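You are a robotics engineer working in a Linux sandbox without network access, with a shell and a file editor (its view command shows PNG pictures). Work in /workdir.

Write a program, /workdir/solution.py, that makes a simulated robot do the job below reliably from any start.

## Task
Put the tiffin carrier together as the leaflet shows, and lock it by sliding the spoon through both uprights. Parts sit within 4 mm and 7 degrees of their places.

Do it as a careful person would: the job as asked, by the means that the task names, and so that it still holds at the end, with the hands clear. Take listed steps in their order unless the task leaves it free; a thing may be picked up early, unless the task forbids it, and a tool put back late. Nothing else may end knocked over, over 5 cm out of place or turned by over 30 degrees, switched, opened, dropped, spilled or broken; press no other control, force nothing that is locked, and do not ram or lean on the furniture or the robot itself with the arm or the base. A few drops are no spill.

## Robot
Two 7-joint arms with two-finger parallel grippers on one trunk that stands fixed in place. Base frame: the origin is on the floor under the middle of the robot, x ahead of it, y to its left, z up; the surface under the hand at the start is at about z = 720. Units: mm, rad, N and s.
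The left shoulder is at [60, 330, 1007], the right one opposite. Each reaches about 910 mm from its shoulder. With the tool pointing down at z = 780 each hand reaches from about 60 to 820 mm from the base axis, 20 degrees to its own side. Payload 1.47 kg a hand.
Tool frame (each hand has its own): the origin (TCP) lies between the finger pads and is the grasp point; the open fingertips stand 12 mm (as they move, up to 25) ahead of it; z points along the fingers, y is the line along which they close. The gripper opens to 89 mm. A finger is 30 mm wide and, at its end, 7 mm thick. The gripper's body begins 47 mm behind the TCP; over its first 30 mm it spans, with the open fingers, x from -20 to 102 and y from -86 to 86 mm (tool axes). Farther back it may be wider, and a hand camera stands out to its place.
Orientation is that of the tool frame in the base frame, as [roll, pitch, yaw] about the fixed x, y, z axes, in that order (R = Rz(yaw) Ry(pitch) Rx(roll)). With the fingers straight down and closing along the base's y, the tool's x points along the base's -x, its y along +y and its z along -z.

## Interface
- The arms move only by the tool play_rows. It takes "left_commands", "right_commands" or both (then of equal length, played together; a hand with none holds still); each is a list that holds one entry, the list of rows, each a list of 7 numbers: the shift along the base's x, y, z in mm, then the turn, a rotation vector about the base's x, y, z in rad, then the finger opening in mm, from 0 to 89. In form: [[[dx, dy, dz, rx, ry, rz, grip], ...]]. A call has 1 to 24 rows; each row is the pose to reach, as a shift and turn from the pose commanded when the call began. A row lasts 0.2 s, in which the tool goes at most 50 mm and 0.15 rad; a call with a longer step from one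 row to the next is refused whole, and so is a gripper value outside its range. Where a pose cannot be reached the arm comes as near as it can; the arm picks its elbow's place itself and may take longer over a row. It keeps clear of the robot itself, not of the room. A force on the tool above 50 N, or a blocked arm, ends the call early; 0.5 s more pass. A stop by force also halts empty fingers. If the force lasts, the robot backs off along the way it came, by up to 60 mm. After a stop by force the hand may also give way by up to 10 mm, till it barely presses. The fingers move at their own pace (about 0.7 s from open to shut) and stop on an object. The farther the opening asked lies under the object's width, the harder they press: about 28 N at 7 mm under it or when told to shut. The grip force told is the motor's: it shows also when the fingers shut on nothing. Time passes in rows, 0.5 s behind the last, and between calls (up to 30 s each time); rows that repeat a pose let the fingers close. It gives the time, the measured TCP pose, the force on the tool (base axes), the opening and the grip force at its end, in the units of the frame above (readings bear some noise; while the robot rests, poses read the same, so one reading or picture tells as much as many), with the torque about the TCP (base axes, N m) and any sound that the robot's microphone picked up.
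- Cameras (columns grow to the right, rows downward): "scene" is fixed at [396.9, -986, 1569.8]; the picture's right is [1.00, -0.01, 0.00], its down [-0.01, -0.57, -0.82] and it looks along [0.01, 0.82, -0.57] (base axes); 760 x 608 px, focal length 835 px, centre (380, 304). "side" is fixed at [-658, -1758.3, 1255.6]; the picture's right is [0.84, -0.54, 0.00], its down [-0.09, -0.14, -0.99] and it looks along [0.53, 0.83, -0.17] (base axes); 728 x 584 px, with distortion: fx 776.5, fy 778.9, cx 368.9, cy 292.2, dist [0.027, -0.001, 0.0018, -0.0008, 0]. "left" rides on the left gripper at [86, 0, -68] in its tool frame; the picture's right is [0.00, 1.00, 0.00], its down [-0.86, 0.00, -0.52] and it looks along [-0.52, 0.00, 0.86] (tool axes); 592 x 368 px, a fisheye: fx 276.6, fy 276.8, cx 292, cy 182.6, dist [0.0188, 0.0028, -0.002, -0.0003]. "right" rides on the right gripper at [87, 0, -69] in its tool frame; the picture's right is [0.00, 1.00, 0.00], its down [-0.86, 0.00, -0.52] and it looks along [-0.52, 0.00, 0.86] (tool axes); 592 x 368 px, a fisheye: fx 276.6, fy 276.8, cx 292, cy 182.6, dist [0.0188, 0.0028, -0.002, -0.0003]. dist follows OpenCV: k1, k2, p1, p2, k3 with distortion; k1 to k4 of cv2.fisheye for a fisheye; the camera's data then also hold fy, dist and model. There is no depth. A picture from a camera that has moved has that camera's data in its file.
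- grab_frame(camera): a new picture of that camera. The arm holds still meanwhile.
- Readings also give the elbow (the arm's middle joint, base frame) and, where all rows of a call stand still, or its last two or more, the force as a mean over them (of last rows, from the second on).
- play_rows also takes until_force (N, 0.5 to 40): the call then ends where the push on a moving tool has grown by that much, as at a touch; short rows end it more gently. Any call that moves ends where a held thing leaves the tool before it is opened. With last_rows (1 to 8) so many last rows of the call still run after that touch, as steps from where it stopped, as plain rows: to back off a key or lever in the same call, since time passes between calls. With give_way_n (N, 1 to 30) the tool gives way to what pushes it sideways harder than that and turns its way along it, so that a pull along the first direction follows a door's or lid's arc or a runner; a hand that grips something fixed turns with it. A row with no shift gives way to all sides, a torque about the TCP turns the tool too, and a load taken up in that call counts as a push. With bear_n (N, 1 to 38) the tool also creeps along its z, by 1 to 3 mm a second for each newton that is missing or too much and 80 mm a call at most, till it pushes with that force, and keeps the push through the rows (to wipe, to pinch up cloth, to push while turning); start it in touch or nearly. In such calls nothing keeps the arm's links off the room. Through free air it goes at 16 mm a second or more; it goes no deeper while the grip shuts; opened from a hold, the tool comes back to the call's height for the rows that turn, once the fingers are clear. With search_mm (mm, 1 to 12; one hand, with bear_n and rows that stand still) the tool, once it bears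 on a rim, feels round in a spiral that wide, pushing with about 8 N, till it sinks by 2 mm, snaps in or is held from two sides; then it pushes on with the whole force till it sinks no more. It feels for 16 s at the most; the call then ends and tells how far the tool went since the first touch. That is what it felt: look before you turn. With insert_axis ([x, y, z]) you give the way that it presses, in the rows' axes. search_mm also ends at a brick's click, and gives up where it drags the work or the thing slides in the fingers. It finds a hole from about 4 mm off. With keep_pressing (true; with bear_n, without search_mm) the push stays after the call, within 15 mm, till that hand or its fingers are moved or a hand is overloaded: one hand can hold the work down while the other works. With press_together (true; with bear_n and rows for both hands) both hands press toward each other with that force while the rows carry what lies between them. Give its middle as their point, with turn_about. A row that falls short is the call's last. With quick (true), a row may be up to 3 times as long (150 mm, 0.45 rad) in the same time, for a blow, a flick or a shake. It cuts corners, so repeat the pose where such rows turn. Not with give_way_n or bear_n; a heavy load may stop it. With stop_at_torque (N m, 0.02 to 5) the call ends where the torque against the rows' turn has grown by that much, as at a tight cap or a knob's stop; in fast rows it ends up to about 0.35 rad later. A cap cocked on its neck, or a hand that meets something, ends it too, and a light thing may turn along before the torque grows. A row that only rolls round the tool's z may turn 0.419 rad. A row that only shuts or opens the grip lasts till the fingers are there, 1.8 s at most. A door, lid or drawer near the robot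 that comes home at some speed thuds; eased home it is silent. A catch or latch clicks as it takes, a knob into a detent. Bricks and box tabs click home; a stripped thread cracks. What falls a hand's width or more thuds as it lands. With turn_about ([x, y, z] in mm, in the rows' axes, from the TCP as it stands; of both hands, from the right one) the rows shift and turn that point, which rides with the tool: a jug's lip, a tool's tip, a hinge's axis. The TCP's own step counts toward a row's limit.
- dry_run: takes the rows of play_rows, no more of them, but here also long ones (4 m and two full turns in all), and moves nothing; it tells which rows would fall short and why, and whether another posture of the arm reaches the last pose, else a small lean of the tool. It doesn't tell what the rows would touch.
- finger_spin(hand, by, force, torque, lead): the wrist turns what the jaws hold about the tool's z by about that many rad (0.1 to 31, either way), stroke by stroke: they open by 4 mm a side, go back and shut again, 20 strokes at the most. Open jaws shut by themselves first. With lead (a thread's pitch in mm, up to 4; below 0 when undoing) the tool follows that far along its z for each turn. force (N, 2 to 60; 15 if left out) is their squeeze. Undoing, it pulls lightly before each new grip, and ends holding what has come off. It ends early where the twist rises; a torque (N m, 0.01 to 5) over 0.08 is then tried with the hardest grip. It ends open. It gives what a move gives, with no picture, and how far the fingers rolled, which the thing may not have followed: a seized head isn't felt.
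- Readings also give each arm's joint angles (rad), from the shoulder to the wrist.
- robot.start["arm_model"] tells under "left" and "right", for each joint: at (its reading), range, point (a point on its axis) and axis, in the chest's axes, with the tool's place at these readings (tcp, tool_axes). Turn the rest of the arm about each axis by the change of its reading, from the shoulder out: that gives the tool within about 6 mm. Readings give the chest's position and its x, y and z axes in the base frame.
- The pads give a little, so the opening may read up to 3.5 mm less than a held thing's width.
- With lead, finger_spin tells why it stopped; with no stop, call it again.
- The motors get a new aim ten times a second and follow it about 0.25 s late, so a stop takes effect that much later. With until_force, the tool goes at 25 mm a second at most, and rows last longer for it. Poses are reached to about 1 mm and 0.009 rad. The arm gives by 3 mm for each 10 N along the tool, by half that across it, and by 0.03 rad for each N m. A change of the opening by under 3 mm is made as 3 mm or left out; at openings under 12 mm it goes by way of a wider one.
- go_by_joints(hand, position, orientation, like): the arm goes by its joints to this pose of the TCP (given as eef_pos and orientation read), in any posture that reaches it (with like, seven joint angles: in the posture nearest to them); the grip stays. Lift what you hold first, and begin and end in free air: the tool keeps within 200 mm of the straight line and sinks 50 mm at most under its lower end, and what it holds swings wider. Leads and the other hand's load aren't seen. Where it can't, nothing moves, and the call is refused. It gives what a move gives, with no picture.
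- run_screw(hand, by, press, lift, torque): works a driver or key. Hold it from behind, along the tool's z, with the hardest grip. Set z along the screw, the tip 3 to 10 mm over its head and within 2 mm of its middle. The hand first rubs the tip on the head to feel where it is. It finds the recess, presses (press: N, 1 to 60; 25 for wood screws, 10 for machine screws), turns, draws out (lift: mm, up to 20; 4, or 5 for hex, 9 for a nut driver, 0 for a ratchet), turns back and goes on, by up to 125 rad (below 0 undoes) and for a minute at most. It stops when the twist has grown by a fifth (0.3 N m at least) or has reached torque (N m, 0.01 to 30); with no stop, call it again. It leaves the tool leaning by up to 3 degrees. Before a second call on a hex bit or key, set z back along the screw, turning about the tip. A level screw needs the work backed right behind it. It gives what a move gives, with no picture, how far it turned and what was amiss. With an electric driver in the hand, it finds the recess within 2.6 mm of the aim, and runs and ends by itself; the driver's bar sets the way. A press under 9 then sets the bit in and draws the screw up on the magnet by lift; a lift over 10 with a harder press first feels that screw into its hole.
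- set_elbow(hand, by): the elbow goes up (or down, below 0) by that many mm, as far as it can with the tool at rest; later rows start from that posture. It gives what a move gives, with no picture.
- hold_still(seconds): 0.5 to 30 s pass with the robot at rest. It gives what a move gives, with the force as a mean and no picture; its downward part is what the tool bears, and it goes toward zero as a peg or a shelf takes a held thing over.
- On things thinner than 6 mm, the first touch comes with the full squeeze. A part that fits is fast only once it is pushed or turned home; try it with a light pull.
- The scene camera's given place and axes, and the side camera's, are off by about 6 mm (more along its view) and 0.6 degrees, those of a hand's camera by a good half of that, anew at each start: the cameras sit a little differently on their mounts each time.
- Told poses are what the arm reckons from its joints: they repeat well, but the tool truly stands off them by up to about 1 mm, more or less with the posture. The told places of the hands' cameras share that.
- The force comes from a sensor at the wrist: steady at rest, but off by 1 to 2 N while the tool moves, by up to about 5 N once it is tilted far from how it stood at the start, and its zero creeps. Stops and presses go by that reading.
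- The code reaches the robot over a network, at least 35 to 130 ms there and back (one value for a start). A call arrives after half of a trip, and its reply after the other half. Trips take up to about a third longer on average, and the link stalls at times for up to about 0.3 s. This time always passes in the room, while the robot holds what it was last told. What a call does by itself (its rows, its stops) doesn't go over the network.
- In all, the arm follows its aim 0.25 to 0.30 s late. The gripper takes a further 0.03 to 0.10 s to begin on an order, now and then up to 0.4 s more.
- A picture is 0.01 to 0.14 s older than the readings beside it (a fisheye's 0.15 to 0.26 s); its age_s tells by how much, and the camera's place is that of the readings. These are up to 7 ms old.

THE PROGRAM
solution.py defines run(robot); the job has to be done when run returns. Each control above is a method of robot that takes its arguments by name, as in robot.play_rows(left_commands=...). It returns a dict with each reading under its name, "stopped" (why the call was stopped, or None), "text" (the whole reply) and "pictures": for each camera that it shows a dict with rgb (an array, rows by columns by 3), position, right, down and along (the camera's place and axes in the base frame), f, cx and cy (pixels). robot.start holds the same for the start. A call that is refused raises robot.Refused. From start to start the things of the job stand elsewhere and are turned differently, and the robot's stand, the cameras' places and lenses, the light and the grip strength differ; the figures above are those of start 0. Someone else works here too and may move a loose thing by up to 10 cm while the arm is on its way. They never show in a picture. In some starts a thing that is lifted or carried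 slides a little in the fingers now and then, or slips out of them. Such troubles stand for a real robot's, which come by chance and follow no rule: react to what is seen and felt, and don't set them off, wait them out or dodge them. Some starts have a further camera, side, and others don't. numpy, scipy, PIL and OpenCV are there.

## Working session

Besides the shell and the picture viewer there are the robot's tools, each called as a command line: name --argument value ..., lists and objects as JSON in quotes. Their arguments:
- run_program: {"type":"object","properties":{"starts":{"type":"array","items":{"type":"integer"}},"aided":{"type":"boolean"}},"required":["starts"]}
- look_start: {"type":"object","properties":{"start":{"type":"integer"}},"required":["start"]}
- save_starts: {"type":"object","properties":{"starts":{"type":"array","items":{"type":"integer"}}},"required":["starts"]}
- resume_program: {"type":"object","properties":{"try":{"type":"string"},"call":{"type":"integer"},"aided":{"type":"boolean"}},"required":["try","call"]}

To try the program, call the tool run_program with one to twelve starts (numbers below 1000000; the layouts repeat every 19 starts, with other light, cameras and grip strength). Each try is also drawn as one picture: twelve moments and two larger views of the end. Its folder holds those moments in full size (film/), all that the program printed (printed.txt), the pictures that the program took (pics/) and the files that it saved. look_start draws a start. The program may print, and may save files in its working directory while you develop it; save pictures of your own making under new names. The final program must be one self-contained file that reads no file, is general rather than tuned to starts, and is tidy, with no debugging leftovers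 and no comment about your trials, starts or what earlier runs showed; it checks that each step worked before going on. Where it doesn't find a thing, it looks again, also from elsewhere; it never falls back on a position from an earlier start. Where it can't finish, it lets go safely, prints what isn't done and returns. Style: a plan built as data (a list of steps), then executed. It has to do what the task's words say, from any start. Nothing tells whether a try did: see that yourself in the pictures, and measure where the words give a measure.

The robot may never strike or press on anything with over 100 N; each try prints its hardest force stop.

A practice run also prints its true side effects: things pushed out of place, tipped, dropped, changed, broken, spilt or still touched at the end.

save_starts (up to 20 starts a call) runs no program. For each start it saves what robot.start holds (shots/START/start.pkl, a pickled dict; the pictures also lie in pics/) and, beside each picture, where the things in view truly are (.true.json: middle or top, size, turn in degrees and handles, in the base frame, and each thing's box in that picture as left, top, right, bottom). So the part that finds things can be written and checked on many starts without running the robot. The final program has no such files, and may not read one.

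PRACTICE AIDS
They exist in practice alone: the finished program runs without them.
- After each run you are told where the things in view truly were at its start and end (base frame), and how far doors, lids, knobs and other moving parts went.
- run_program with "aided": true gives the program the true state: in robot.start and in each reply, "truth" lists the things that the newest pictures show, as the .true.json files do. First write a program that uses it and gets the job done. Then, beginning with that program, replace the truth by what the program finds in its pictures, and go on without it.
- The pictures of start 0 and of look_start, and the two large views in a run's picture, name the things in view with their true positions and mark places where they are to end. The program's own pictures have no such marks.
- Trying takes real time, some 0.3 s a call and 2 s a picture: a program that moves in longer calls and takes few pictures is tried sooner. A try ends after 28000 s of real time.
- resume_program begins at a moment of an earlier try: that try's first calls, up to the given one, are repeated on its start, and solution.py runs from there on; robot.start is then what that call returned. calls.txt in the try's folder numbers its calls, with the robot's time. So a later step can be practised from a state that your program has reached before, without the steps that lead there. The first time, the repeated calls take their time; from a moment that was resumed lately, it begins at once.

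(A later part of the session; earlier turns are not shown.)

```bash
cd /workdir && cat src/a_geometry.py src/b_vision.py
```

```text
"""Assemble a three-tier tiffin carrier and lock it with its spoon.

PLAN lists the leaflet's steps. Every part is found by fitting an edge model of
it to pictures of the hand cameras, which calibrate themselves on the fingers and
the parts. One arm works at a time. A part's pose in the fingers is measured anew
at each stage of its way, and each step is checked before the next one begins.

Units are mm, rad and N. A pose is a 4 x 4 matrix.
"""
import itertools
from collections import Counter
from dataclasses import dataclass, replace

import cv2
import numpy as np
from numpy.linalg import inv, norm
from scipy.spatial import Delaunay
from scipy.spatial.transform import Rotation

TABLE = 720.0                           # height of the table top
UP = np.array([0.0, 0.0, 1.0])


class Setback(Exception):
    """Something went otherwise than planned; the step may be tried again."""


class Stuck(Exception):
    """The job cannot be finished."""


# ---------------------------------------------------------------- geometry

def cheapest(options):
    """The (cost, choice) that costs least."""
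    return min(options, key=lambda option: option[0], default=(np.inf, None))


def affordable(options, count):
    """So many of the (cost, ...) that cost least, without those that are impossible."""
    return sorted((option for option in options if option[0] < np.inf), key=lambda option: option[0])[:count]


def unit(v):
    return v / (norm(v, axis=-1, keepdims=True) + 1e-12)


def wrap(angle, period=2 * np.pi):
    return (angle + period / 2) % period - period / 2


def pose(shift=(0, 0, 0), turn=(0, 0, 0)):
    T = np.eye(4)
    T[:3, :3] = Rotation.from_rotvec(turn).as_matrix()
    T[:3, 3] = shift
    return T


def level(position, yaw=0.0):
    return pose(position, (0, 0, yaw))


def pointing_down(position, yaw, lean=0.0):
    """Tool pose with the camera's side toward yaw; lean tips the fingers toward that side."""
    return level(position, yaw) @ rolled(np.pi) @ pose(turn=(0, lean, 0))


def apply(T, points):
    return points @ T[:3, :3].T + T[:3, 3]


def rotvec(R):
    return Rotation.from_matrix(R[:3, :3]).as_rotvec()


def yaw_of(T):
    return np.arctan2(T[1, 0], T[0, 0])


def tilt_of(T):
    return np.arccos(np.clip(T[2, 2], -1, 1))


def slant_of(tool):
    """How far a tool is from pointing down."""
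    return np.pi - tilt_of(tool)


def rolled(angle):
    return pose(turn=(angle, 0, 0))


def heading(position, along):
    """The pose with its x in this direction and its y level."""
    return level(position, np.arctan2(along[1], along[0])) @ pose(turn=(0, -np.arcsin(unit(along)[2]), 0))


def drawn_back(tool, distance):
    return tool @ pose(-distance * UP)


def raised(T, height):
    return pose(height * UP) @ T


def at_height(T, z):
    return raised(T, z - T[2, 3])


def gap(A, B):
    return norm(A[:3, 3] - B[:3, 3])


def around(T, reach=130):
    """A region of the table: x0, x1, y0, y1."""
    return T[0, 3] - reach, T[0, 3] + reach, T[1, 3] - reach, T[1, 3] + reach


def inside(region, T):
    return region[0] < T[0, 3] < region[1] and region[2] < T[1, 3] < region[3]


def nudged(T, step):
    """T shifted by step[:3] and turned about its own origin by step[3:], in base axes."""
    out = pose(T[:3, 3] + step[:3], step[3:])
    out[:3, :3] = out[:3, :3] @ T[:3, :3]
    return out


def difference(A, B):
    """The step that nudges B onto A."""
    return np.r_[A[:3, 3] - B[:3, 3], rotvec(A[:3, :3] @ B[:3, :3].T)]


# ---------------------------------------------------------------- edge models

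class Shape:
    """A thing's edges, as sample points, and the simple solids that hide what lies behind it.

    A sample has a point, a tangent and either the normals of the two faces that meet
    there or, on a round body, the radius by which the outline stands off the point.
    Samples come in groups, each of which has to be confirmed for a fit to convince.
    """

    def __init__(self, spacing=2.0):
        self.spacing = spacing
        self.group = 0
        self.samples = np.zeros((0, 14))
        self.solids = np.zeros((0, 9))

    def add(self, points, tangents, face_a=0, face_b=0, radius=0):
        rows = np.zeros((len(points), 14))
        rows[:, 0:3], rows[:, 3:6], rows[:, 6:9], rows[:, 9:12] = points, tangents, face_a, face_b
        rows[:, 12], rows[:, 13] = radius, self.group
        self.samples = np.vstack([self.samples, rows])

    def line(self, a, b, face_a=0, face_b=0, radius=0):
        a, b = np.array(a, float), np.array(b, float)
        count = max(1, int(norm(b - a) / self.spacing - 0.3))
        self.add(np.linspace(a, b, count + 2)[1:-1], unit(b - a), face_a, face_b, radius)

    def rod(self, a, b, radius):
        self.line(a, b, radius=radius)
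        self.line(a, b, radius=-radius)

    def ring(self, radius, z, facing=1, outward=1):
        angles = np.linspace(0, 2 * np.pi, int(12 + 1.6 * radius), endpoint=False)
        out = np.column_stack([np.cos(angles), np.sin(angles), 0 * angles])
        self.add(radius * out + z * UP, np.cross(UP, out), outward * out, facing * UP)

    def plate(self, corners, low, high, axes=(0, 1, 2), skip=(), hole=False):
        """The edges of both faces of a convex polygon that is extruded from low to high."""
        basis, corners = np.eye(3)[list(axes)], np.array(corners, float)
        for i, (a, b) in enumerate(zip(corners, np.roll(corners, -1, 0))):
            if i in skip:
                continue
            side = unit(np.array([b[1] - a[1], a[0] - b[0]]))
            side *= np.sign(side @ (a - corners.mean(0))) * (-1 if hole else 1)
            for h, facing in ((low, np.sign(low - high)), (high, np.sign(high - low))):
                self.line(np.r_[a, h] @ basis, np.r_[b, h] @ basis, np.r_[side, 0] @ basis, facing * basis[2])

    def slotted(self, outer, slot, low, high, axes=(0, 1, 2), skip=(3,)):
        """A strip with a slot in it; outer and slot are (start, end, half width)."""
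        for (a, b, w), hole in ((outer, False), (slot, True)):
            self.plate([(a, -w), (b, -w), (b, w), (a, w)], low, high, axes, () if hole else skip, hole)
        basis, (a, b, w) = np.eye(3)[list(axes)], outer
        for u0, u1, v0, v1 in ((a, slot[0], -w, w), (slot[1], b, -w, w), (a, b, slot[2], w), (a, b, -w, -slot[2])):
            self.box(np.array([u0, v0, low]) @ basis, np.array([u1, v1, high]) @ basis)

    def box(self, a, b, rounded=(0, 0, 0)):
        """A solid box, or a cylinder that is round across the two axes marked in rounded."""
        self.solids = np.vstack([self.solids, np.r_[np.minimum(a, b) + 0.15, np.maximum(a, b) - 0.15, rounded]])

    def drum(self, radius, low, high):
        self.box((-radius, -radius, low), (radius, radius, high), (1, 1, 0))

    def hides(self, points, eye):
        """Which points have one of the solids between them and the eye (own frame)."""
        hidden = np.zeros(len(points), bool)
        ray = eye - points
        ray[np.abs(ray) < 1e-9] = 1e-9
        low, high, rounded = self.solids[:, 0:3], self.solids[:, 3:6], self.solids[:, 6:9]
        near = np.flatnonzero(np.less(*self.crossing(points, ray, low.min(0), high.max(0))))
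        p, d = points[near, None], ray[near, None]
        enter, leave = self.crossing(p, d, low, high)
        p, d = (p - (low + high) / 2) * 2 * rounded / (high - low), d * 2 * rounded / (high - low)
        closest = np.clip(-(p * d).sum(-1) / ((d * d).sum(-1) + 1e-12), enter, np.maximum(enter, leave))
        hidden[near] = ((enter < leave) & (norm(p + closest[..., None] * d, axis=-1) < 1)).any(1)
        return hidden

    @staticmethod
    def crossing(start, ray, low, high):
        a, b = (low - start) / ray, (high - start) / ray
        return (np.maximum(np.minimum(a, b).max(-1), 0.4 / norm(ray, axis=-1)),
                np.minimum(np.maximum(a, b).min(-1), 1))

    def outline(self, eye):
        """Points, tangents, weights and groups of the edges that the eye sees (own frame)."""
        s = self.samples
        toward = unit(eye - s[:, 0:3])
        a, b = (s[:, 6:9] * toward).sum(1), (s[:, 9:12] * toward).sum(1)
        points = s[:, 0:3] + s[:, 12:13] * unit(np.cross(s[:, 3:6], toward))
        weights = np.where((s[:, 12] != 0) | (a * b < 0), 1.0, np.where(a > 0, 0.3, 0.0))
        shown = np.flatnonzero(weights)
        if len(self.solids):
            shown = shown[~self.hides(points[shown], eye)]
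        return points[shown], s[shown, 3:6], weights[shown], s[shown, 13].astype(int)

    def clearance(self, points):
        """How far the nearest of the points is from the solids (own frame)."""
        low, high, rounded = self.solids[:, 0:3], self.solids[:, 3:6], self.solids[:, 6:9]
        off, half = np.abs(points[:, None] - (low + high) / 2), (high - low) / 2
        flat = norm(np.maximum(off - half, 0) * (1 - rounded), axis=-1)
        radial = np.maximum(norm(off * rounded, axis=-1) - (half * rounded).max(1), 0)
        return np.hypot(flat, radial).min(initial=np.inf)

    def joined(self, other, shift):
        """This shape with the other one standing in it at that place."""
        s = Shape()
        s.samples = np.vstack([self.samples, other.samples + np.r_[shift, np.zeros(11)]])
        s.solids = np.vstack([self.solids, other.solids + np.r_[shift, shift, 0, 0, 0]])
        return s

    def bulk(self, spacing=12.0):
        """Points that fill the solids, for judging clearance."""
        clouds = []
        for solid in self.solids:
            low, high, rounded = solid[0:3], solid[3:6], solid[6:9]
            axes = [np.linspace(-1, 1, 2 + int(size / spacing)) for size in high - low]
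            cloud = np.stack(np.meshgrid(*axes), -1).reshape(-1, 3)
            cloud /= 1 + rounded * (np.maximum(norm(cloud * rounded, axis=1, keepdims=True), 1) - 1)
            clouds.append((low + high) / 2 + cloud * (high - low) / 2)
        return np.vstack(clouds)


# A part's origin is the middle of its foot; x runs through its slots, or toward the spoon's bowl.
UPRIGHT_TOP, BOWL_X, SPOON_TIP_X = 198.0, 71.7, -94.0


def frame_shape():
    s = Shape()
    s.ring(45.9, 3.4)
    s.ring(45.9, 0, facing=-1)
    s.drum(45.9, 0, 3.4)
    for k in (-1, 1):
        inner, outer, w = k * 58.2, k * 60.9, 7.85
        s.group = 0
        s.plate([(k * 47, -w), (inner, -w), (inner, w), (k * 47, w)], 0, 3.4, skip=(1, 3))
        s.box((k * 40, -w, 0), (inner, w, 3.4))
        s.group = 1
        s.slotted((2, 185.9, w), (172.3, 181.7, 5.3), inner, outer, (2, 1, 0), skip=(1, 3))
        s.plate([(185.9, -w), (197.9, -2.9), (197.9, 2.9), (185.9, w)], inner, outer, (2, 1, 0), skip=(3,))
        s.box((inner, -4, 185.9), (outer, 4, 197.9))
    return s


def tin_shape(height):
    s = Shape()
    s.ring(51.9, height)
    s.ring(49.85, height, outward=-1)
    s.ring(51.9, height - 3.5, facing=-1)
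    s.ring(51.9, 6.7, facing=-1)
    s.rod((0, 0, 6), (0, 0, height - 5), 51.9)
    s.drum(51.9, 6.7, height - 0.4)
    s.group = 1
    for k in (-1, 1):
        s.slotted((k * 52, k * 66, 12.4), (k * 55.9, k * 63.2, 9.65), height - 15.6, height - 9.3)
    return s


def lid_shape():
    s = Shape()
    s.ring(52.6, 8.6)
    s.ring(52.6, 7, facing=-1)
    s.drum(52.6, 7, 8.6)
    s.group = 1
    s.ring(10.5, 25)
    s.ring(8.5, 8.6, facing=-1)
    s.rod((0, 0, 17), (0, 0, 25), 10.5)
    s.drum(10.5, 16, 25)
    s.drum(8.5, 8.6, 16)
    return s


def handle_shape():
    s = Shape()
    angles = np.arange(24) * np.pi / 12
    out = np.column_stack([0 * angles, np.cos(angles), np.sin(angles)])
    s.rod((-36, 0, 65.1), (36, 0, 65.1), 7.8)
    s.box((-36, -7.5, 57.6), (36, 7.5, 72.6), (0, 1, 1))
    for k in (-1, 1):
        s.group = 0
        around, chamfer = np.cross((1, 0, 0), out), unit(out + (k, 0, 0))
        s.add(7.8 * out + (k * 35.9, 0, 65.1), around, out, chamfer)
        s.add(6.4 * out + (k * 37.5, 0, 65.1), around, chamfer, (k, 0, 0))
        for j in (-1, 1):
            s.rod((k * 45.9, j * 11.4, 22.6), (k * 45.9, j * 11.4, 37.9), 1.9)
            s.rod((k * 45.9, j * 11.4, 37.9), (k * 37.3, j * 4.5, 57.1), 1.9)
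        s.plate([(0, -14.1), (k * 48, -14.1), (k * 48, 14.1), (0, 14.1)], 20.6, 22.6, skip=(1, 3))
        s.box((0, -14.1, 20.6), (k * 48, 14.1, 22.6))
        s.plate([(0, -19.8), (19.5, -19.8), (19.5, 19.8), (0, 19.8)], k * 36.7, k * 39.1, (2, 1, 0), skip=(3,))
        s.box((k * 36.7, -19.8, 0), (k * 39.1, 19.8, 19.5))
        s.group = 1
        s.slotted((k * 48, k * 68, 14.1), (k * 55.9, k * 63.3, 9.6), 20.6, 22.6)
    return s


def spoon_shape():
    """The origin lies on the shaft's axis."""
    s = Shape()
    s.plate([(49, -3.9), (-86, -3.9), (-86, 3.9), (49, 3.9)], -1, 1, skip=(1, 3))
    s.box((-86, -3.9, -1), (52, 3.9, 1))
    s.box((BOWL_X - 19, -12, -4), (BOWL_X + 19, 12, 0), (1, 1, 0))
    s.group = 1
    angles = np.linspace(-2.7, 2.7, 50)
    c, n = np.cos(angles), np.sin(angles)
    s.add(np.column_stack([BOWL_X + 21 * c, 14.1 * n, 1 + 0 * c]),
          unit(np.column_stack([-21 * n, 14.1 * c, 0 * c])), radius=0.01)
    s.group, s.spacing = 0, 0.7
    for k in (-1, 1):
        s.line((-86, k * 3.9, 0.6), (SPOON_TIP_X, k * 2.2, 0.6), radius=0.01)
    s.spacing = 0.4
    s.line((SPOON_TIP_X, -2, 0.6), (SPOON_TIP_X, 2, 0.6), radius=0.01)
    return s


def spoon_profile_shape():
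    """The spoon as seen edge-on; the second group is the underside of its bowl."""
    s = Shape()
    for z in (-1, 1):
        s.line((-86, 0, z), (49, 0, z), radius=0.01)
    s.line((BOWL_X - 21, 0, 1), (BOWL_X + 21, 0, 1), radius=0.01)
    s.group = 1
    angles = np.linspace(-1, 1, 30)
    c, n = np.cos(angles), np.sin(angles)
    s.add(np.column_stack([BOWL_X + 21 * n, 0 * c, 1 - 5.6 * c]), unit(np.column_stack([21 * c, 0 * c, 5.6 * n])), radius=0.01)
    return s


def spoon_rest_shape():
    """Its solids, in the frame of the spoon that lies on it."""
    s = Shape()
    s.box((-96, -16, -25.6), (50, 16, -19))
    s.box((50, -13, -25.6), (75, 13, -22))
    for x in (-72, 40):
        s.box((x, -16, -19), (x + 10, 16, -1))
    return s


def on_leaflet(x, up):
    """A point of the leaflet's board, from the middle of its lower edge; y runs to the back."""
    return np.array([x, 0.485 * up, 2 + 0.875 * up])


def leaflet_shape():
    s = Shape(8.0)
    for s.group, half_width, rows, columns in ((0, 210, (2, 302), (-210, 210)), (1, 202, (97, 185, 271), (-202, -101, 0, 101))):
        for up in rows:
            s.line(on_leaflet(-half_width, up), on_leaflet(half_width, up), radius=0.01)
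        for x in columns:
            s.line(on_leaflet(x, rows[0]), on_leaflet(x, rows[-1]), radius=0.01)
    for up in range(2, 303, 15):
        s.box(on_leaflet(-210, up) + (0, 1, -2), on_leaflet(210, up) + (0, 3, 0))
    return s


def finger_tip(opening):
    """How far the fingertips stand ahead of the TCP."""
    return np.interp(opening, (0, 20, 50, 70, 89), (23.8, 24.8, 22.8, 18.7, 12.0))


def lowest_point(tool, opening):
    """Height of the fingers' lowest corner, from this opening down to a narrow one."""
    corners = [(x, y * (opening / 2 + 7), finger_tip(20)) for x in (-15, 15) for y in (-1, 1)]
    return apply(tool, np.array(corners))[:, 2].min()


def hand_shape(opening, whole=False):
    """The gripper's solids in the tool frame; if whole, with its wrist and camera."""
    s, half, tip = Shape(), opening / 2, finger_tip(opening)
    for k in (-1, 1):
        s.box((-17, k * (half - 0.5), tip - 14), (16, k * (half + 8.5), tip))
        s.box((-17, k * (half - 0.5), tip - 48), (16, k * (half + 15), tip - 12))
        s.box((-17, k * min(half - 1, 12), -50), (17, k * (half + 24), tip - 36))
        s.box((-17, k * half, -62), (17, k * (half + 44), tip - 48))
    s.box((-26, -58, -80), (26, 58, -44))
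    if whole:
        s.box((-31, -54, -115), (31, 54, -75))
        s.box((-14, -60, -175), (14, 60, -75))
        s.drum(43, -240, -100)
        s.box((-66, -22, -130), (-30, 22, -76))
        s.box((68, -18, -100), (104, 18, -47))
        s.box((40, -12, -150), (90, 12, -80))
    return s


def open_fingers_shape():
    """Straight outlines of the fully open fingers, as the hand's own camera sees them."""
    s = Shape(1.0)
    for k in (-1, 1):
        for a, b in (((-12, 45.5, 12.23), (11, 45.5, 12.23)), ((-16.58, 45.5, 10), (-16.58, 45.5, -18)),
                     ((14.82, 52.25, 9.7), (14.82, 52.25, -0.3)), ((14.82, 48, 10.68), (14.82, 52, 10.68))):
            s.line(np.multiply(a, (1, k, 1)), np.multiply(b, (1, k, 1)), radius=1e-6)
    return s


# ---------------------------------------------------------------- pictures

class Camera:
    """A hand's fisheye camera at one pose of the tool."""

    def __init__(self, hand, tool):
        self.hand, self.tool = hand, tool
        self.own = [(hand_shape(hand.opening), tool)]           # what rides along and blocks the view
        self.load = [(hand.held.shape, tool @ hand.hold)] if hand.held else []

    @property
    def pose(self):
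        return self.tool @ self.hand.mount

    def project(self, points):
        lens, T = self.hand.lens, self.pose
        p = (points - T[:3, 3]) @ T[:3, :3]
        r = np.hypot(p[..., 0], p[..., 1]) + 1e-9
        angle = np.minimum(np.arctan2(r, p[..., 2]), 1.5)
        scale = angle * np.polyval(np.r_[lens["dist"][::-1], 1], angle * angle) / r
        return p[..., :2] * scale[..., None] * (lens["f"], lens["fy"]) + (lens["cx"], lens["cy"])

    def sees(self, points, blockers=()):
        """Which points lie in the picture, with none of the blockers (shape, pose) before them."""
        lens, pixels = self.hand.lens, self.project(points)
        seen = ((pixels > 3) & (pixels < np.subtract(lens["rgb"].shape[1::-1], 4))).all(1)
        seen &= norm(pixels - (lens["cx"], lens["cy"]), axis=1) < 1.04 * lens["f"]
        for shape, T in blockers:
            back = inv(T)
            seen[seen] = ~shape.hides(apply(back, points[seen]), apply(back, self.pose[:3, 3]))
        return seen


class View(Camera):
    """A picture, kept as brightness and two colour contrasts."""

    CHANNELS = np.array([[0.33, 0.34, 0.33], [0.9, 0, -0.9], [-0.5, 1, -0.5]])

    def __init__(self, hand, rgb):
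        super().__init__(hand, hand.tool)
        self.rgb = rgb
        pixels = rgb[10:230:4, 60:-60:4].reshape(-1, 3)
        self.table_colour = np.median(pixels[pixels.sum(1) >= np.median(pixels.sum(1))], axis=0) + 1
        contrasts = (rgb * (165 / self.table_colour.mean())) @ self.CHANNELS.T
        self.image = cv2.GaussianBlur(contrasts.astype(np.float32), (0, 0), 0.7)

    def sample(self, pixels, how=cv2.INTER_LINEAR):
        return cv2.remap(self.image, pixels.astype(np.float32), None, how, borderMode=cv2.BORDER_REPLICATE)

    def nearest_edges(self, pixels, normals, reach):
        """Offset along each normal of the likeliest edge, and its strength from 0 to 1."""
        span = np.ceil(2.5 * reach + 1.5)
        steps = np.arange(-span, span + 0.1, 0.5)
        across = pixels[:, None] + steps[:, None] * normals[:, None]
        along = (normals[:, ::-1] * (1, -1))[:, None]
        before, middle, after = (self.sample(across + k * along, cv2.INTER_CUBIC) for k in (-1.2, 0, 1.2))
        profile = (before + middle + after) / 3
        slope = norm(profile[:, 2:] - profile[:, :-2], axis=2)
        sideways = norm(after - before, axis=2)[:, 2:-2] / 2.4
        a, b, c, steps = slope[:, :-2], slope[:, 1:-1], slope[:, 2:], steps[2:-2]
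        strength = ((b >= a) & (b > c)) * b * b / (b * b + 16 + 4 * sideways * sideways)
        best = np.arange(len(pixels)), (strength * np.exp(-0.5 * (steps / reach) ** 2)).argmax(1)
        a, b, c = a[best], b[best], c[best]
        return steps[best[1]] + np.clip(0.25 * (a - c) / (a - 2 * b + c - 1e-9), -0.25, 0.25), strength[best]


class Match:
    """A shape's visible edges at one pose, each paired with an edge of the picture."""

    def __init__(self, shape, T, view, reach, blockers):
        eye = view.pose[:3, 3]
        points, tangents, weights, groups = shape.outline(apply(inv(T), eye))
        points = apply(T, points)
        seen = view.sees(points, blockers)
        self.points, self.weights, self.groups = points[seen], weights[seen], groups[seen]
        self.offsets = self.trust = self.agreement = np.zeros(0)
        self.slopes = np.zeros((0, 3))
        if not seen.any():
            return
        self.pixels = view.project(self.points)
        motion = np.stack([view.project(self.points + 0.01 * axis) - self.pixels for axis in np.eye(3)], 1) / 0.01
        along = np.einsum("nij,ni->nj", motion, tangents[seen] @ T[:3, :3].T)
        normals = unit(along[:, ::-1] * (1, -1))
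        self.weights = self.weights * np.minimum(norm(along, axis=1), 1.5) / 1.5
        self.slopes = np.einsum("nij,nj->ni", motion, normals)
        self.offsets, strength = view.nearest_edges(self.pixels, normals, reach)
        self.trust = self.weights * strength / (1 + (self.offsets / (0.7 * reach)) ** 2)
        self.agreement = self.weights * strength * np.exp(-0.5 * (self.offsets / reach) ** 2)

    def jacobian(self, centre):
        """Pixels per shift of the points and per turn about centre."""
        return np.hstack([self.slopes, np.cross(self.points - centre, self.slopes)])


@dataclass
class Fit:
    pose: np.ndarray
    shown: np.ndarray                   # by group, how much of the edges is in view
    confirmed: np.ndarray               # and how much of that the pictures confirm

    @property
    def seen(self):
        return self.shown.sum()

    @property
    def merit(self):
        """The confirmed share, ruled by the worse group; a hidden group counts as middling."""
        return 1 / np.mean((self.shown + 3) / (self.confirmed + 1.2)) if self.seen > 30 else 0.0

    @property
    def best_share(self):
        return (self.confirmed / (self.shown + 3)).max()


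def rate(shape, T, views, blockers, reach=1.0):
    matches = [Match(shape, T, view, reach, blockers(view)) for view in views]
    weights, agreement, groups = (np.concatenate([getattr(m, name) for m in matches])
                                  for name in ("weights", "agreement", "groups"))
    return Fit(T, np.bincount(groups, weights, 2), np.bincount(groups, agreement, 2))


def fit(shape, start, views, blockers, spread, reaches=(3, 2, 1.5, 1, 1, 1), expected=None):
    """Move the shape onto the pictures' edges; spread says how far it may stray from the expected pose."""
    T, prior = start, np.diag(1 / np.square(spread))
    for reach in reaches:
        H, b = prior.copy(), prior @ difference(start if expected is None else expected, T)
        for view in views:
            match = Match(shape, T, view, reach, blockers(view))
            J = match.jacobian(T[:3, 3])
            H += J.T @ (J * match.trust[:, None]) / reach ** 2
            b += J.T @ (match.trust * match.offsets) / reach ** 2
        T = nudged(T, np.linalg.solve(H, b))
    return rate(shape, T, views, blockers)


def promising(shape, poses, views, blockers, count, reach=3.0):
    return sorted(poses, key=lambda T: -rate(shape, T, views, blockers, reach).merit)[:count]


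def best_of(fits):
    return max(fits, key=lambda f: f.merit, default=Fit(None, np.zeros(2), np.zeros(2)))


def fit_loosely(shape, guesses, views, blockers, count):
    """The best fit that starts from one of the most promising guesses."""
    return best_of(fit(shape, T, views, blockers, LOOSE, (5, 3, 2, 1.5, 1, 1, 1))
                   for T in promising(shape, guesses, views, blockers, count))


def calibrate(hand, views, landmarks, reaches):
    """Correct the hand's camera mount by its open fingers and by things that stand still.

    A landmark is (shape, pose, blockers); the thing's place and yaw are left free.
    """
    fingers, free = open_fingers_shape(), [0, 1, 5]
    prior = np.diag(1 / np.square([5, 5, 8, 0.007, 0.007, 0.007]))

    def mount_jacobian(match, view):
        return -match.jacobian(view.pose[:3, 3]) @ np.kron(np.eye(2), view.pose[:3, :3])

    for reach in reaches:
        error = inv(hand.told_mount) @ hand.mount
        H, b = prior.copy(), -prior @ difference(error, np.eye(4))
        for view in views:
            match = Match(fingers, view.tool, view, reach, ())
            J, trust = mount_jacobian(match, view), match.trust / len(views) / reach ** 2
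            H += J.T @ (J * trust[:, None])
            b += J.T @ (trust * match.offsets)
        for shape, T, blockers in landmarks:
            T = fit(shape, T, views, blockers, ON_TABLE, (2, reach)).pose
            joint_H, joint_b = np.diag([0] * 6 + [0.01, 0.01, 10]), np.zeros(9)
            for view in views:
                match = Match(shape, T, view, reach, blockers(view))
                J = np.hstack([mount_jacobian(match, view), match.jacobian(T[:3, 3])[:, free]])
                joint_H += 0.1 * J.T @ (J * match.trust[:, None])
                joint_b += 0.1 * J.T @ (match.trust * match.offsets)
            coupling = joint_H[:6, 6:] @ inv(joint_H[6:, 6:])
            H += joint_H[:6, :6] - coupling @ joint_H[6:, :6]
            b += joint_b[:6] - coupling @ joint_b[6:]
        step = np.linalg.solve(H, b)
        hand.mount = hand.mount @ pose(step[:3], step[3:])


ON_TABLE = (8, 8, 0.02, 1e-4, 1e-4, 0.15)           # spreads for fit
PERCHED = (6, 6, 1, 0.03, 0.03, 0.05)
SHIFTED = (3, 3, 3, 0.001, 0.001, 0.001)
SNUG = (0.3, 0.3, 0.3, 0.006, 0.006, 0.006)
SLID = (1.2, 1.2, 1.2, 0.03, 0.03, 0.03)
LOOSE = (6, 6, 6, 0.12, 0.12, 0.15)
GRID, DIRECTIONS = 2.0, 12                          # cell size and edge directions of a search


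def edge_maps(views, xs, ys, z):
    """For each edge direction, how much the views agree on an edge at each cell of a level plane."""
    cells = np.stack([*np.meshgrid(xs, ys), np.full((len(ys), len(xs)), z)], -1)
    total, count = np.zeros((DIRECTIONS, len(ys), len(xs)), np.float32), 0.5
    for view in views:
        coarse = cells[::4, ::4]
        rays = view.pose[:3, 3] - coarse
        usable = view.sees(coarse.reshape(-1, 3), view.own + view.load).reshape(coarse.shape[:2])
        usable = (usable * np.clip(4 * (unit(rays)[..., 2] - 0.4), 0, 1)).astype(np.float32)
        usable = cv2.resize(cv2.erode(usable, np.ones((3, 3))), cells.shape[1::-1])
        flat = view.sample(view.project(cells))
        gx, gy = (cv2.Sobel(flat, cv2.CV_32F, i, 1 - i, scale=0.125) for i in (1, 0))
        xx, yy, xy = (gx * gx).sum(2), (gy * gy).sum(2), (gx * gy).sum(2)
        facing = np.arctan2(2 * xy, xx - yy) / 2
        strength = (xx + yy) / (xx + yy + 25)
        for k in range(DIRECTIONS):
            edge = cv2.dilate(strength * np.cos(facing - k * np.pi / DIRECTIONS) ** 12, np.ones((2, 2)))
            total[k] += usable * (cv2.GaussianBlur(edge, (0, 0), 0.7) - cv2.blur(edge, (13, 13)))
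        count = count + usable
    return total / count


def plan_peaks(plan, yaws, views, region, count):
    """The level poses on the table, within region, at which the plan's edges show best in the views.

    plan lists groups (height above the table, marks), which all have to show. A mark is x, y and
    the angle of the edge's normal.
    """
    margin = int(max(norm(marks[:, :2], axis=1).max() for _, marks in plan) / GRID) + 2
    xs = np.arange(region[0] - margin * GRID, region[1] + margin * GRID, GRID)
    ys = np.arange(region[2] - margin * GRID, region[3] + margin * GRID, GRID)
    maps = {height: edge_maps(views, xs, ys, TABLE + height) for height in dict(plan)}
    rows, columns = len(ys) - 2 * margin, len(xs) - 2 * margin
    best, best_yaw = np.full((rows, columns), -np.inf, np.float32), np.zeros((rows, columns))
    for yaw in yaws:
        total = 1
        for height, marks in plan:
            cells = np.rint(marks[:, :2] @ level((0, 0, 0), yaw)[:2, :2].T / GRID).astype(int) + margin
            bins = np.rint((marks[:, 2] + yaw) * DIRECTIONS / np.pi).astype(int) % DIRECTIONS
            shown = sum(maps[height][k, j:j + rows, i:i + columns] for (i, j), k in zip(cells, bins))
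            total = total * np.maximum(shown / len(marks) + 0.01, 0)
        best_yaw[total > best] = yaw
        best = np.maximum(best, total)
    peaks = []
    for _ in range(count):
        j, i = np.unravel_index(best.argmax(), best.shape)
        peaks.append(level((xs[i + margin] - GRID / 2, ys[j + margin] - GRID / 2, TABLE), best_yaw[j, i]))
        best[max(j - 7, 0):j + 8, max(i - 7, 0):i + 8] = -np.inf
    return peaks


TINTS = {"steel": (-0.04, -0.10), "green": (-0.17, -0.05), "yellow": (0.08, 0.16), "red": (0.22, -0.02)}


def colour_at(points, views):
    """The tint, as log ratios red/green and green/blue against the table, that most of the points show."""
    shades = []
    for view in views:
        pixels = np.rint(view.project(points[view.sees(points, view.own + view.load)])).astype(int)
        shades.append(-np.diff(np.log((view.rgb[pixels[:, 1], pixels[:, 0]] + 4.0) / view.table_colour)))
    shades = np.vstack(shades) - TINTS["steel"]
    votes = {name: np.sum((unit(shades) @ unit(np.subtract(tint, TINTS["steel"])) > 0.9)
                          & (norm(shades, axis=1) > 0.09)) for name, tint in TINTS.items()}
    name = max(votes, key=votes.get)
    return name if votes[name] > 0.2 * len(shades) else "steel"
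```

```bash
cd /workdir && cat src/c_parts.py
```

```text
# ---------------------------------------------------------------- the parts

def oval(a, b=None, centre=0.0):
    b = b or a
    angles = np.linspace(0, 2 * np.pi, int(8 + a), endpoint=False)
    c, s = np.cos(angles), np.sin(angles)
    return np.column_stack([centre + a * c, b * s, np.arctan2(a * s, b * c)])


def sides(start, end, half_width, y=0.0):
    return np.array([(x, y + k * half_width, np.pi / 2) for x in np.arange(start + 2, end, 6.0) for k in (-1, 1)])


def ends(half_length, start, end):
    return np.array([(k * half_length, y, 0) for y in np.arange(start + 1, end, 3.0) for k in (-1, 1)])


@dataclass
class Lie:
    """A way in which a part rests on the table."""
    plan: list                          # the level edges that it shows, see plan_peaks
    height: float = 0.0                 # of the part's origin
    roll: float = 0.0

    def at(self, T):
        """The part's pose over T, a level pose on the table."""
        return raised(T, self.height) @ rolled(self.roll)


@dataclass(eq=False)
class Grasp:
    """Tool poses in a part's frame."""
    closing: np.ndarray                 # as the fingers close
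    carrying: np.ndarray                # once the part has settled between the pads
    cost: float
    opening: float                      # of the fingers on their way to it
    width: tuple                        # range of the opening when the part is held
    deeper: float = 0.0                 # how much deeper the fingers go, unless they touch the table before


def pinches(fingertips, opening, width, leans, tips=(0,)):
    """Grasps with the fingertips at this point. Leaning and tipping buy reach; the first lean is the best."""
    grasps = []
    for lean, tip in itertools.product(leans, tips):
        tool = drawn_back(pointing_down(np.add(fingertips, 15 * abs(np.sin(lean)) * UP), 0, lean), 24)
        grasps.append(Grasp(tool @ rolled(tip), tool, 12 * abs(lean - leans[0]) + 20 * abs(tip), opening, width))
    return grasps


def pickup(fingertips, cost, *how):
    """A grasp for a fallen part, with the fingertips at this pose."""
    return Grasp(drawn_back(fingertips, 24), drawn_back(fingertips, 24), 30 + cost, *how)


@dataclass(eq=False)
class Part:
    name: str
    shape: Shape
    lies: list = ()                     # the first is how it is laid out
    round_plan: bool = False            # whether their level edges look the same at any yaw
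    period: float = 2 * np.pi           # the turn after which the part looks the same; 0 for any turn
    grasps: list = ()
    pickups: list = ()
    colour: str = None
    colour_points: np.ndarray = None
    profile: Shape = None               # of a flat part, which looks the same from above and below
    pose: np.ndarray = None             # where it was last seen
    fallen: bool = False                # whether it may have turned over

    def __post_init__(self):
        self.bulk = self.shape.bulk()

    def lies_flat(self):
        return any(abs(self.pose[2, 3] - TABLE - lie.height) < 1.5 and abs(tilt_of(self.pose) - lie.roll) < 0.01
                   for lie in self.lies)

    def twins(self, T):
        """All poses at which the part would look as it does at T."""
        turns = np.arange(0, 2 * np.pi - 1e-6, self.period or np.pi / 6)
        return [T @ level((0, 0, 0), turn) for turn in turns]

    def lowest(self, T):
        return apply(T, self.bulk)[:, 2].min()

    def shift(self, A, B):
        """How far its points move at most between two poses."""
        return norm(apply(A, self.bulk) - apply(B, self.bulk), axis=1).max()


LEANS = (0, -0.2, 0.2, -0.35, 0.35)


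def make_tin(name, height, colour):
    rim = oval(50.5)
    wall = np.array([(x, y, height - depth) for x, y in rim[:, :2] for depth in (20, 28)])
    grasps = [grasp for side in (-1, 1)
              for grasp in pinches((0, side * 51, max(height - 34, 12)), 36, (1.5, 12), LEANS, (0, -0.3, 0.3))]
    return Part(name, tin_shape(height), [Lie([(height, rim)])], True, np.pi, grasps, colour=colour, colour_points=wall)


def make_handle():
    upright = Lie([(22, sides(-68, 68, 14)), (22, ends(68, -14, 14)), (65, sides(-38, 38, 8))])
    on_side = Lie([(8, sides(-38, 38, 8, -63)), (32, sides(-68, 68, 1, -24.4)), (41, ends(38, -24, -5))], 24.05, 1.823)
    by_plate = [pickup(pose((70, -k * 9, 21.6)) @ rolled(k * np.pi / 2), 0, 32, (0.3, 5)) for k in (-1, 1)]
    return Part("handle", handle_shape(), [upright, on_side], False, np.pi,
                pinches((0, 0, 40), 44, (11, 19), LEANS), by_plate)


def make_spoon():
    outline = [sides(SPOON_TIP_X, 50, 4), oval(21, 14, BOWL_X)]
    lies = [Lie([(height + 1, marks) for marks in outline], height) for height in (25.6, 2.5)]
    by_bowl = pinches((BOWL_X + 2, 0, -20), 46, (22, 31), (-0.15, -0.28, -0.42, 0))
    by_shaft = [pickup(pointing_down((x, 0, 1), yaw), cost + np.pi - yaw, 24, (4, 10), 14)
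                for x, cost in ((-70, 5), (-50, 2), (-30, 0), (-10, 9), (10, 10), (30, 11)) for yaw in (0, np.pi)]
    return Part("spoon", spoon_shape(), lies, grasps=by_bowl, pickups=by_shaft, profile=spoon_profile_shape())


def make_leaflet():
    lines = [(on_leaflet(start, up), end) for start, end, up in ((-202, 202, 97), (-202, 202, 185), (64, 113, 41), (64, 113, 51))]
    return Part("leaflet", leaflet_shape(), [Lie([(z, sides(start, end, 0, y)[::2]) for (start, y, z), end in lines])])


def make_parts():
    parts = [
        Part("frame", frame_shape(), [Lie([(3, oval(46))])], True, np.pi),
        make_tin("deep tin", 62, "green"),
        make_tin("medium tin", 52, "yellow"),
        make_tin("shallow tin", 42, "red"),
        Part("lid", lid_shape(), [Lie([(8, oval(52.6)), (22, oval(10.5))])], True, 0,
             pinches((0, 0, 10.5), 46, (16, 25), LEANS)),
        make_handle(),
        make_spoon(),
    ]
    return {part.name: part for part in parts}


def sightings(part, lie, views, region, count):
    """Poses in the region at which the part may be lying in this way."""
    yaws = [0.0] if part.round_plan else np.arange(0, 2 * np.pi if lie.roll else part.period, 0.04)
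    return [lie.at(T) for T in plan_peaks(lie.plan, yaws, views, region, count)]


def search_lying(part, lie, views, blockers, region):
    peaks = sightings(part, lie, views, region, 5)
    peaks = [T for T in peaks if not part.colour or colour_at(apply(T, part.colour_points), views) == part.colour]
    if part.round_plan and part.period:
        peaks = [best_yaw(part.shape, T, views, blockers) for T in peaks[:3]]
    return best_of(fit(part.shape, T, views, blockers, ON_TABLE) for T in promising(part.shape, peaks, views, blockers, 3, 2))


def best_yaw(shape, T, views, blockers):
    nearest = sorted((view for view in views if view.sees(T[None, :3, 3])[0]), key=lambda view: gap(view.pose, T))
    turns = [T @ level((0, 0, 0), yaw) for yaw in np.arange(0, np.pi, 0.06)]
    return promising(shape, turns, nearest[:3] or views, blockers, 1, 2)[0]


def search_leaning(part, views, blockers, region):
    """Fit a long part that lies with one end or both on something.

    In a single view it looks much as if it lay on the table; the other views tell how high its ends are.
    """
    lie, guesses = part.lies[-1], []
    for view in views:
        eye = view.pose[:3, 3]
        for T in promising(part.shape, sightings(part, lie, [view], region, 4), [view], blockers, 2):
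            tips = apply(T, np.array([(70, 0, 0), (-70, 0, 0)]))
            for lifts in itertools.product((0, 8, 17, 27, 42, 60, 80), repeat=2):
                head, tail = tips + (eye - tips) * np.array(lifts)[:, None] / (eye[2] - T[2, 3])
                guesses.append(heading(head, head - tail) @ pose((-70, 0, 0)) @ rolled(lie.roll))
    return fit_loosely(part.shape, guesses, views, blockers, 6)
```

```bash
cd /workdir && cat src/d_hand.py
```

```text
# ---------------------------------------------------------------- the hands

LONGEST_REACH = 648.0                   # from the shoulder to the wrist
TRUNK_X = 185.0                         # a load stays ahead of this, clear of the trunk and the arms' columns


class Hand:
    """One arm: its readings, its camera's mount, its load and its moves."""

    def __init__(self, robot, name):
        self.robot, self.name = robot, name
        self.side = 1 if name == "left" else -1
        self.shoulder = np.add(robot.start["chest position"], robot.start["arm_model"][name]["point"][0])
        self.read(robot.start)
        self.aim, self.grip = self.tool, self.opening       # as last commanded
        self.held, self.hold = None, None                   # the load and its pose in the tool frame
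        self.grasp = None                                   # the one in use
        self.lens = robot.start["pictures"][name]
        axes = np.column_stack([self.lens[axis] for axis in ("right", "down", "along")])
        self.told_mount = self.mount = inv(self.tool) @ pose(self.lens["position"], rotvec(axes))
        self.rest = pointing_down((300, self.side * 540 + 20, 1060), -self.side * 1.4)

    def read(self, reply):
        turn = Rotation.from_euler("xyz", reply[self.name + "_orientation"]).as_rotvec()
        self.tool = pose(reply[self.name + "_eef_pos"], turn)
        self.opening = reply[self.name + "_grip_width"]
        self.roll = self.side * reply[self.name + "_joint angles"][6]

    @property
    def load(self):
        """The pose of what is held."""
        return self.tool @ self.hold

    @property
    def parked(self):
        return gap(self.aim, self.rest) < 20

    def picture(self):
        return View(self, self.robot.grab_frame(camera=self.name)["pictures"][self.name]["rgb"])

    def bearing(self, T):
        return np.arctan2(*(T[:2, 3] - self.shoulder[:2])[::-1])

    def over(self, T, roll):
        """The tool pointing down at T, with the wrist rolled that far from its middle."""
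        return pointing_down(T[:3, 3], self.bearing(T) + roll)

    def wrist(self, T):
        back = T[:3, 3] - 247 * T[:3, 2]
        out = back - self.shoulder
        return back - 76 * unit(out - (out @ T[:3, 2]) * T[:3, 2])

    def strain(self, T):
        """How awkward a tool pose is for this arm; infinite if out of reach. An empty hand plans with a margin."""
        reach = norm(self.wrist(T) - self.shoulder)
        if not 135 < reach < LONGEST_REACH - (0 if self.held else 2.5):
            return np.inf
        roll = abs(wrap(yaw_of(T) - self.bearing(T)))
        return (max(reach - 590, 0) / 30) ** 2 + (max(230 - reach, 0) / 40) ** 2 + (max(roll - 2.3, 0) / 0.4) ** 2

    def footprint(self, tools):
        """Points of the floor plan that the arm passes over at these tool poses."""
        joints = [(self.shoulder, self.wrist(T), T[:3, 3]) for T in tools]
        return np.vstack([np.linspace(a, b, 10)[:, :2] for chain in joints for a, b in zip(chain, chain[1:])])

    def route(self, waypoints, step, turn_step):
        """Tool poses along straight lines through the waypoints; the wrist rolls the way that is free."""
        here, roll, poses = self.aim, self.roll, []
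        for there in waypoints:
            yaws = np.array([yaw_of(here), yaw_of(there)])
            tilts = [rotvec(inv(pointing_down((0, 0, 0), yaw)) @ T) for yaw, T in zip(yaws, (here, there))]
            roll += wrap(yaws[0] - self.bearing(here) - roll)
            new_roll = roll + wrap(yaws[1] - self.bearing(there) - roll)
            if abs(new_roll) > np.pi and abs(wrap(yaws[1] - yaws[0])) + gap(here, there) / 300 > 0.6:
                new_roll = wrap(new_roll)
            turn = new_roll + self.bearing(there) - roll - self.bearing(here)
            count = int(max(1, np.ceil(gap(here, there) / step),
                            np.ceil((abs(turn) + norm(tilts[1] - tilts[0])) / turn_step)))
            for share in np.arange(1, count + 1) / count:
                position = here[:3, 3] + share * (there[:3, 3] - here[:3, 3])
                tilt = tilts[0] + share * (tilts[1] - tilts[0])
                poses.append(pointing_down(position, yaws[0] + share * turn) @ pose(turn=tilt))
            here, roll = there, new_roll
        return poses

    def commands(self, poses):
        rows, turn = [], np.zeros(3)
        for T in poses:
            step = difference(T, self.aim)
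            turn = min(step[3:], step[3:] - 2 * np.pi * unit(step[3:]), key=lambda option: norm(option - turn))
            rows.append([float(value) for value in (*step[:3], *turn, self.grip)])
        return {self.name + "_commands": [rows]}

    def can_follow(self, waypoints):
        try:
            reply = self.robot.dry_run(**self.commands(self.route(waypoints, 2000, 1.5)[:24]))
        except self.robot.Refused:
            return False
        return "would fall short" not in reply["text"]

    def play(self, poses, **options):
        """Play up to 24 rows. True if they ran to their end, False after a touch."""
        try:
            reply = self.robot.play_rows(**self.commands(poses), **options)
        except self.robot.Refused as reason:
            raise Setback(f"the {self.name} arm has refused a move ({reason})")
        self.read(reply)
        stop = reply["stopped"] or ""
        short = "out of reach" in reply["text"]
        if stop or short:
            self.aim = self.tool
        else:                           # take up any drift beyond the motors' own coarseness
            error, coarseness = difference(self.tool, poses[-1]), np.repeat([0.6, 0.005], 3)
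            self.aim = nudged(poses[-1], error - np.clip(error, -coarseness, coarseness))
        if self.held and ("left the tool" in stop or self.opening < self.grasp.width[0]):
            part, self.held = self.held, None
            part.pose, part.fallen = part.lies[0].at(level((*self.load[:2, 3], TABLE), yaw_of(self.load))), True
            raise Setback(f"the {part.name} has left the fingers")
        if short or (stop and "as was asked" not in stop):
            raise Setback(f"the {self.name} arm did not get there ({stop or 'out of reach'})")
        return not stop

    def follow(self, poses, touch=None):
        """Play these rows and come to rest. With touch (N), False if something was in the way."""
        poses, options = poses + poses[-1:] * 3, {"until_force": touch} if touch else {}
        return all(self.play(poses[i:i + 22], **options) for i in range(0, len(poses), 22))

    def go(self, T, step=None, touch=None):
        step = step or (5 if touch else 25)
        return self.follow(self.route([T], step, min(step / 150, 0.11)), touch)

    def feel_to(self, T, step=None, touch=6.0):
        """Move where the way should be free, stopping at the first touch."""
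        if not self.go(T, step=step, touch=touch):
            raise Setback(f"something is in the {self.name} hand's way")

    def aloft(self, T):
        """T at a height where the hand and its load clear everything on the table."""
        hanging = T[2, 3] - self.held.lowest(T @ self.hold) if self.held else 0
        return self.within_reach(at_height(T, max(T[2, 3], TABLE + max(294, UPRIGHT_TOP + 34 + hanging))))

    def within_reach(self, T):
        """T, drawn toward the shoulder if it is too far out, or pushed ahead if the load is too near the robot."""
        inward = np.r_[unit(self.shoulder[:2] - T[:2, 3]), 0]
        while norm(self.wrist(T) - self.shoulder) > LONGEST_REACH - 2 and norm(self.shoulder[:2] - T[:2, 3]) > 300:
            T = pose(2 * inward) @ T
        nearest = apply(T @ self.hold, self.held.bulk)[:, 0].min() if self.held else TRUNK_X
        return pose((max(TRUNK_X - nearest, 0), 0, 0)) @ T

    def travel(self, T):
        """Go up and across to above T."""
        pace = (35, 0.11) if self.held else (42, 0.14)
        self.follow([self.within_reach(row) for row in self.route([self.aloft(self.aim), self.aloft(T)], *pace)])

        self.grip = opening
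        self.play([self.aim] * 2)

    def take(self, part, T):
        """Close the fingers on the part, which is at T."""
        grasp = self.grasp
        self.set_grip(0)
        if not grasp.width[0] < self.opening < grasp.width[1]:
            raise Setback(f"the {self.name} fingers have not closed on the {part.name}")
        self.held, self.hold = part, inv(grasp.carrying) @ grasp.closing @ inv(self.tool) @ T

    def release(self):
        self.held = None
        if self.grasp and self.grip < self.grasp.opening:
            self.set_grip(self.grasp.opening)

    def force(self):
        return np.array(self.robot.hold_still(seconds=0.5)[self.name + "_wrist_force"])

    def park(self):
        if not self.parked:
            self.travel(self.rest)
```

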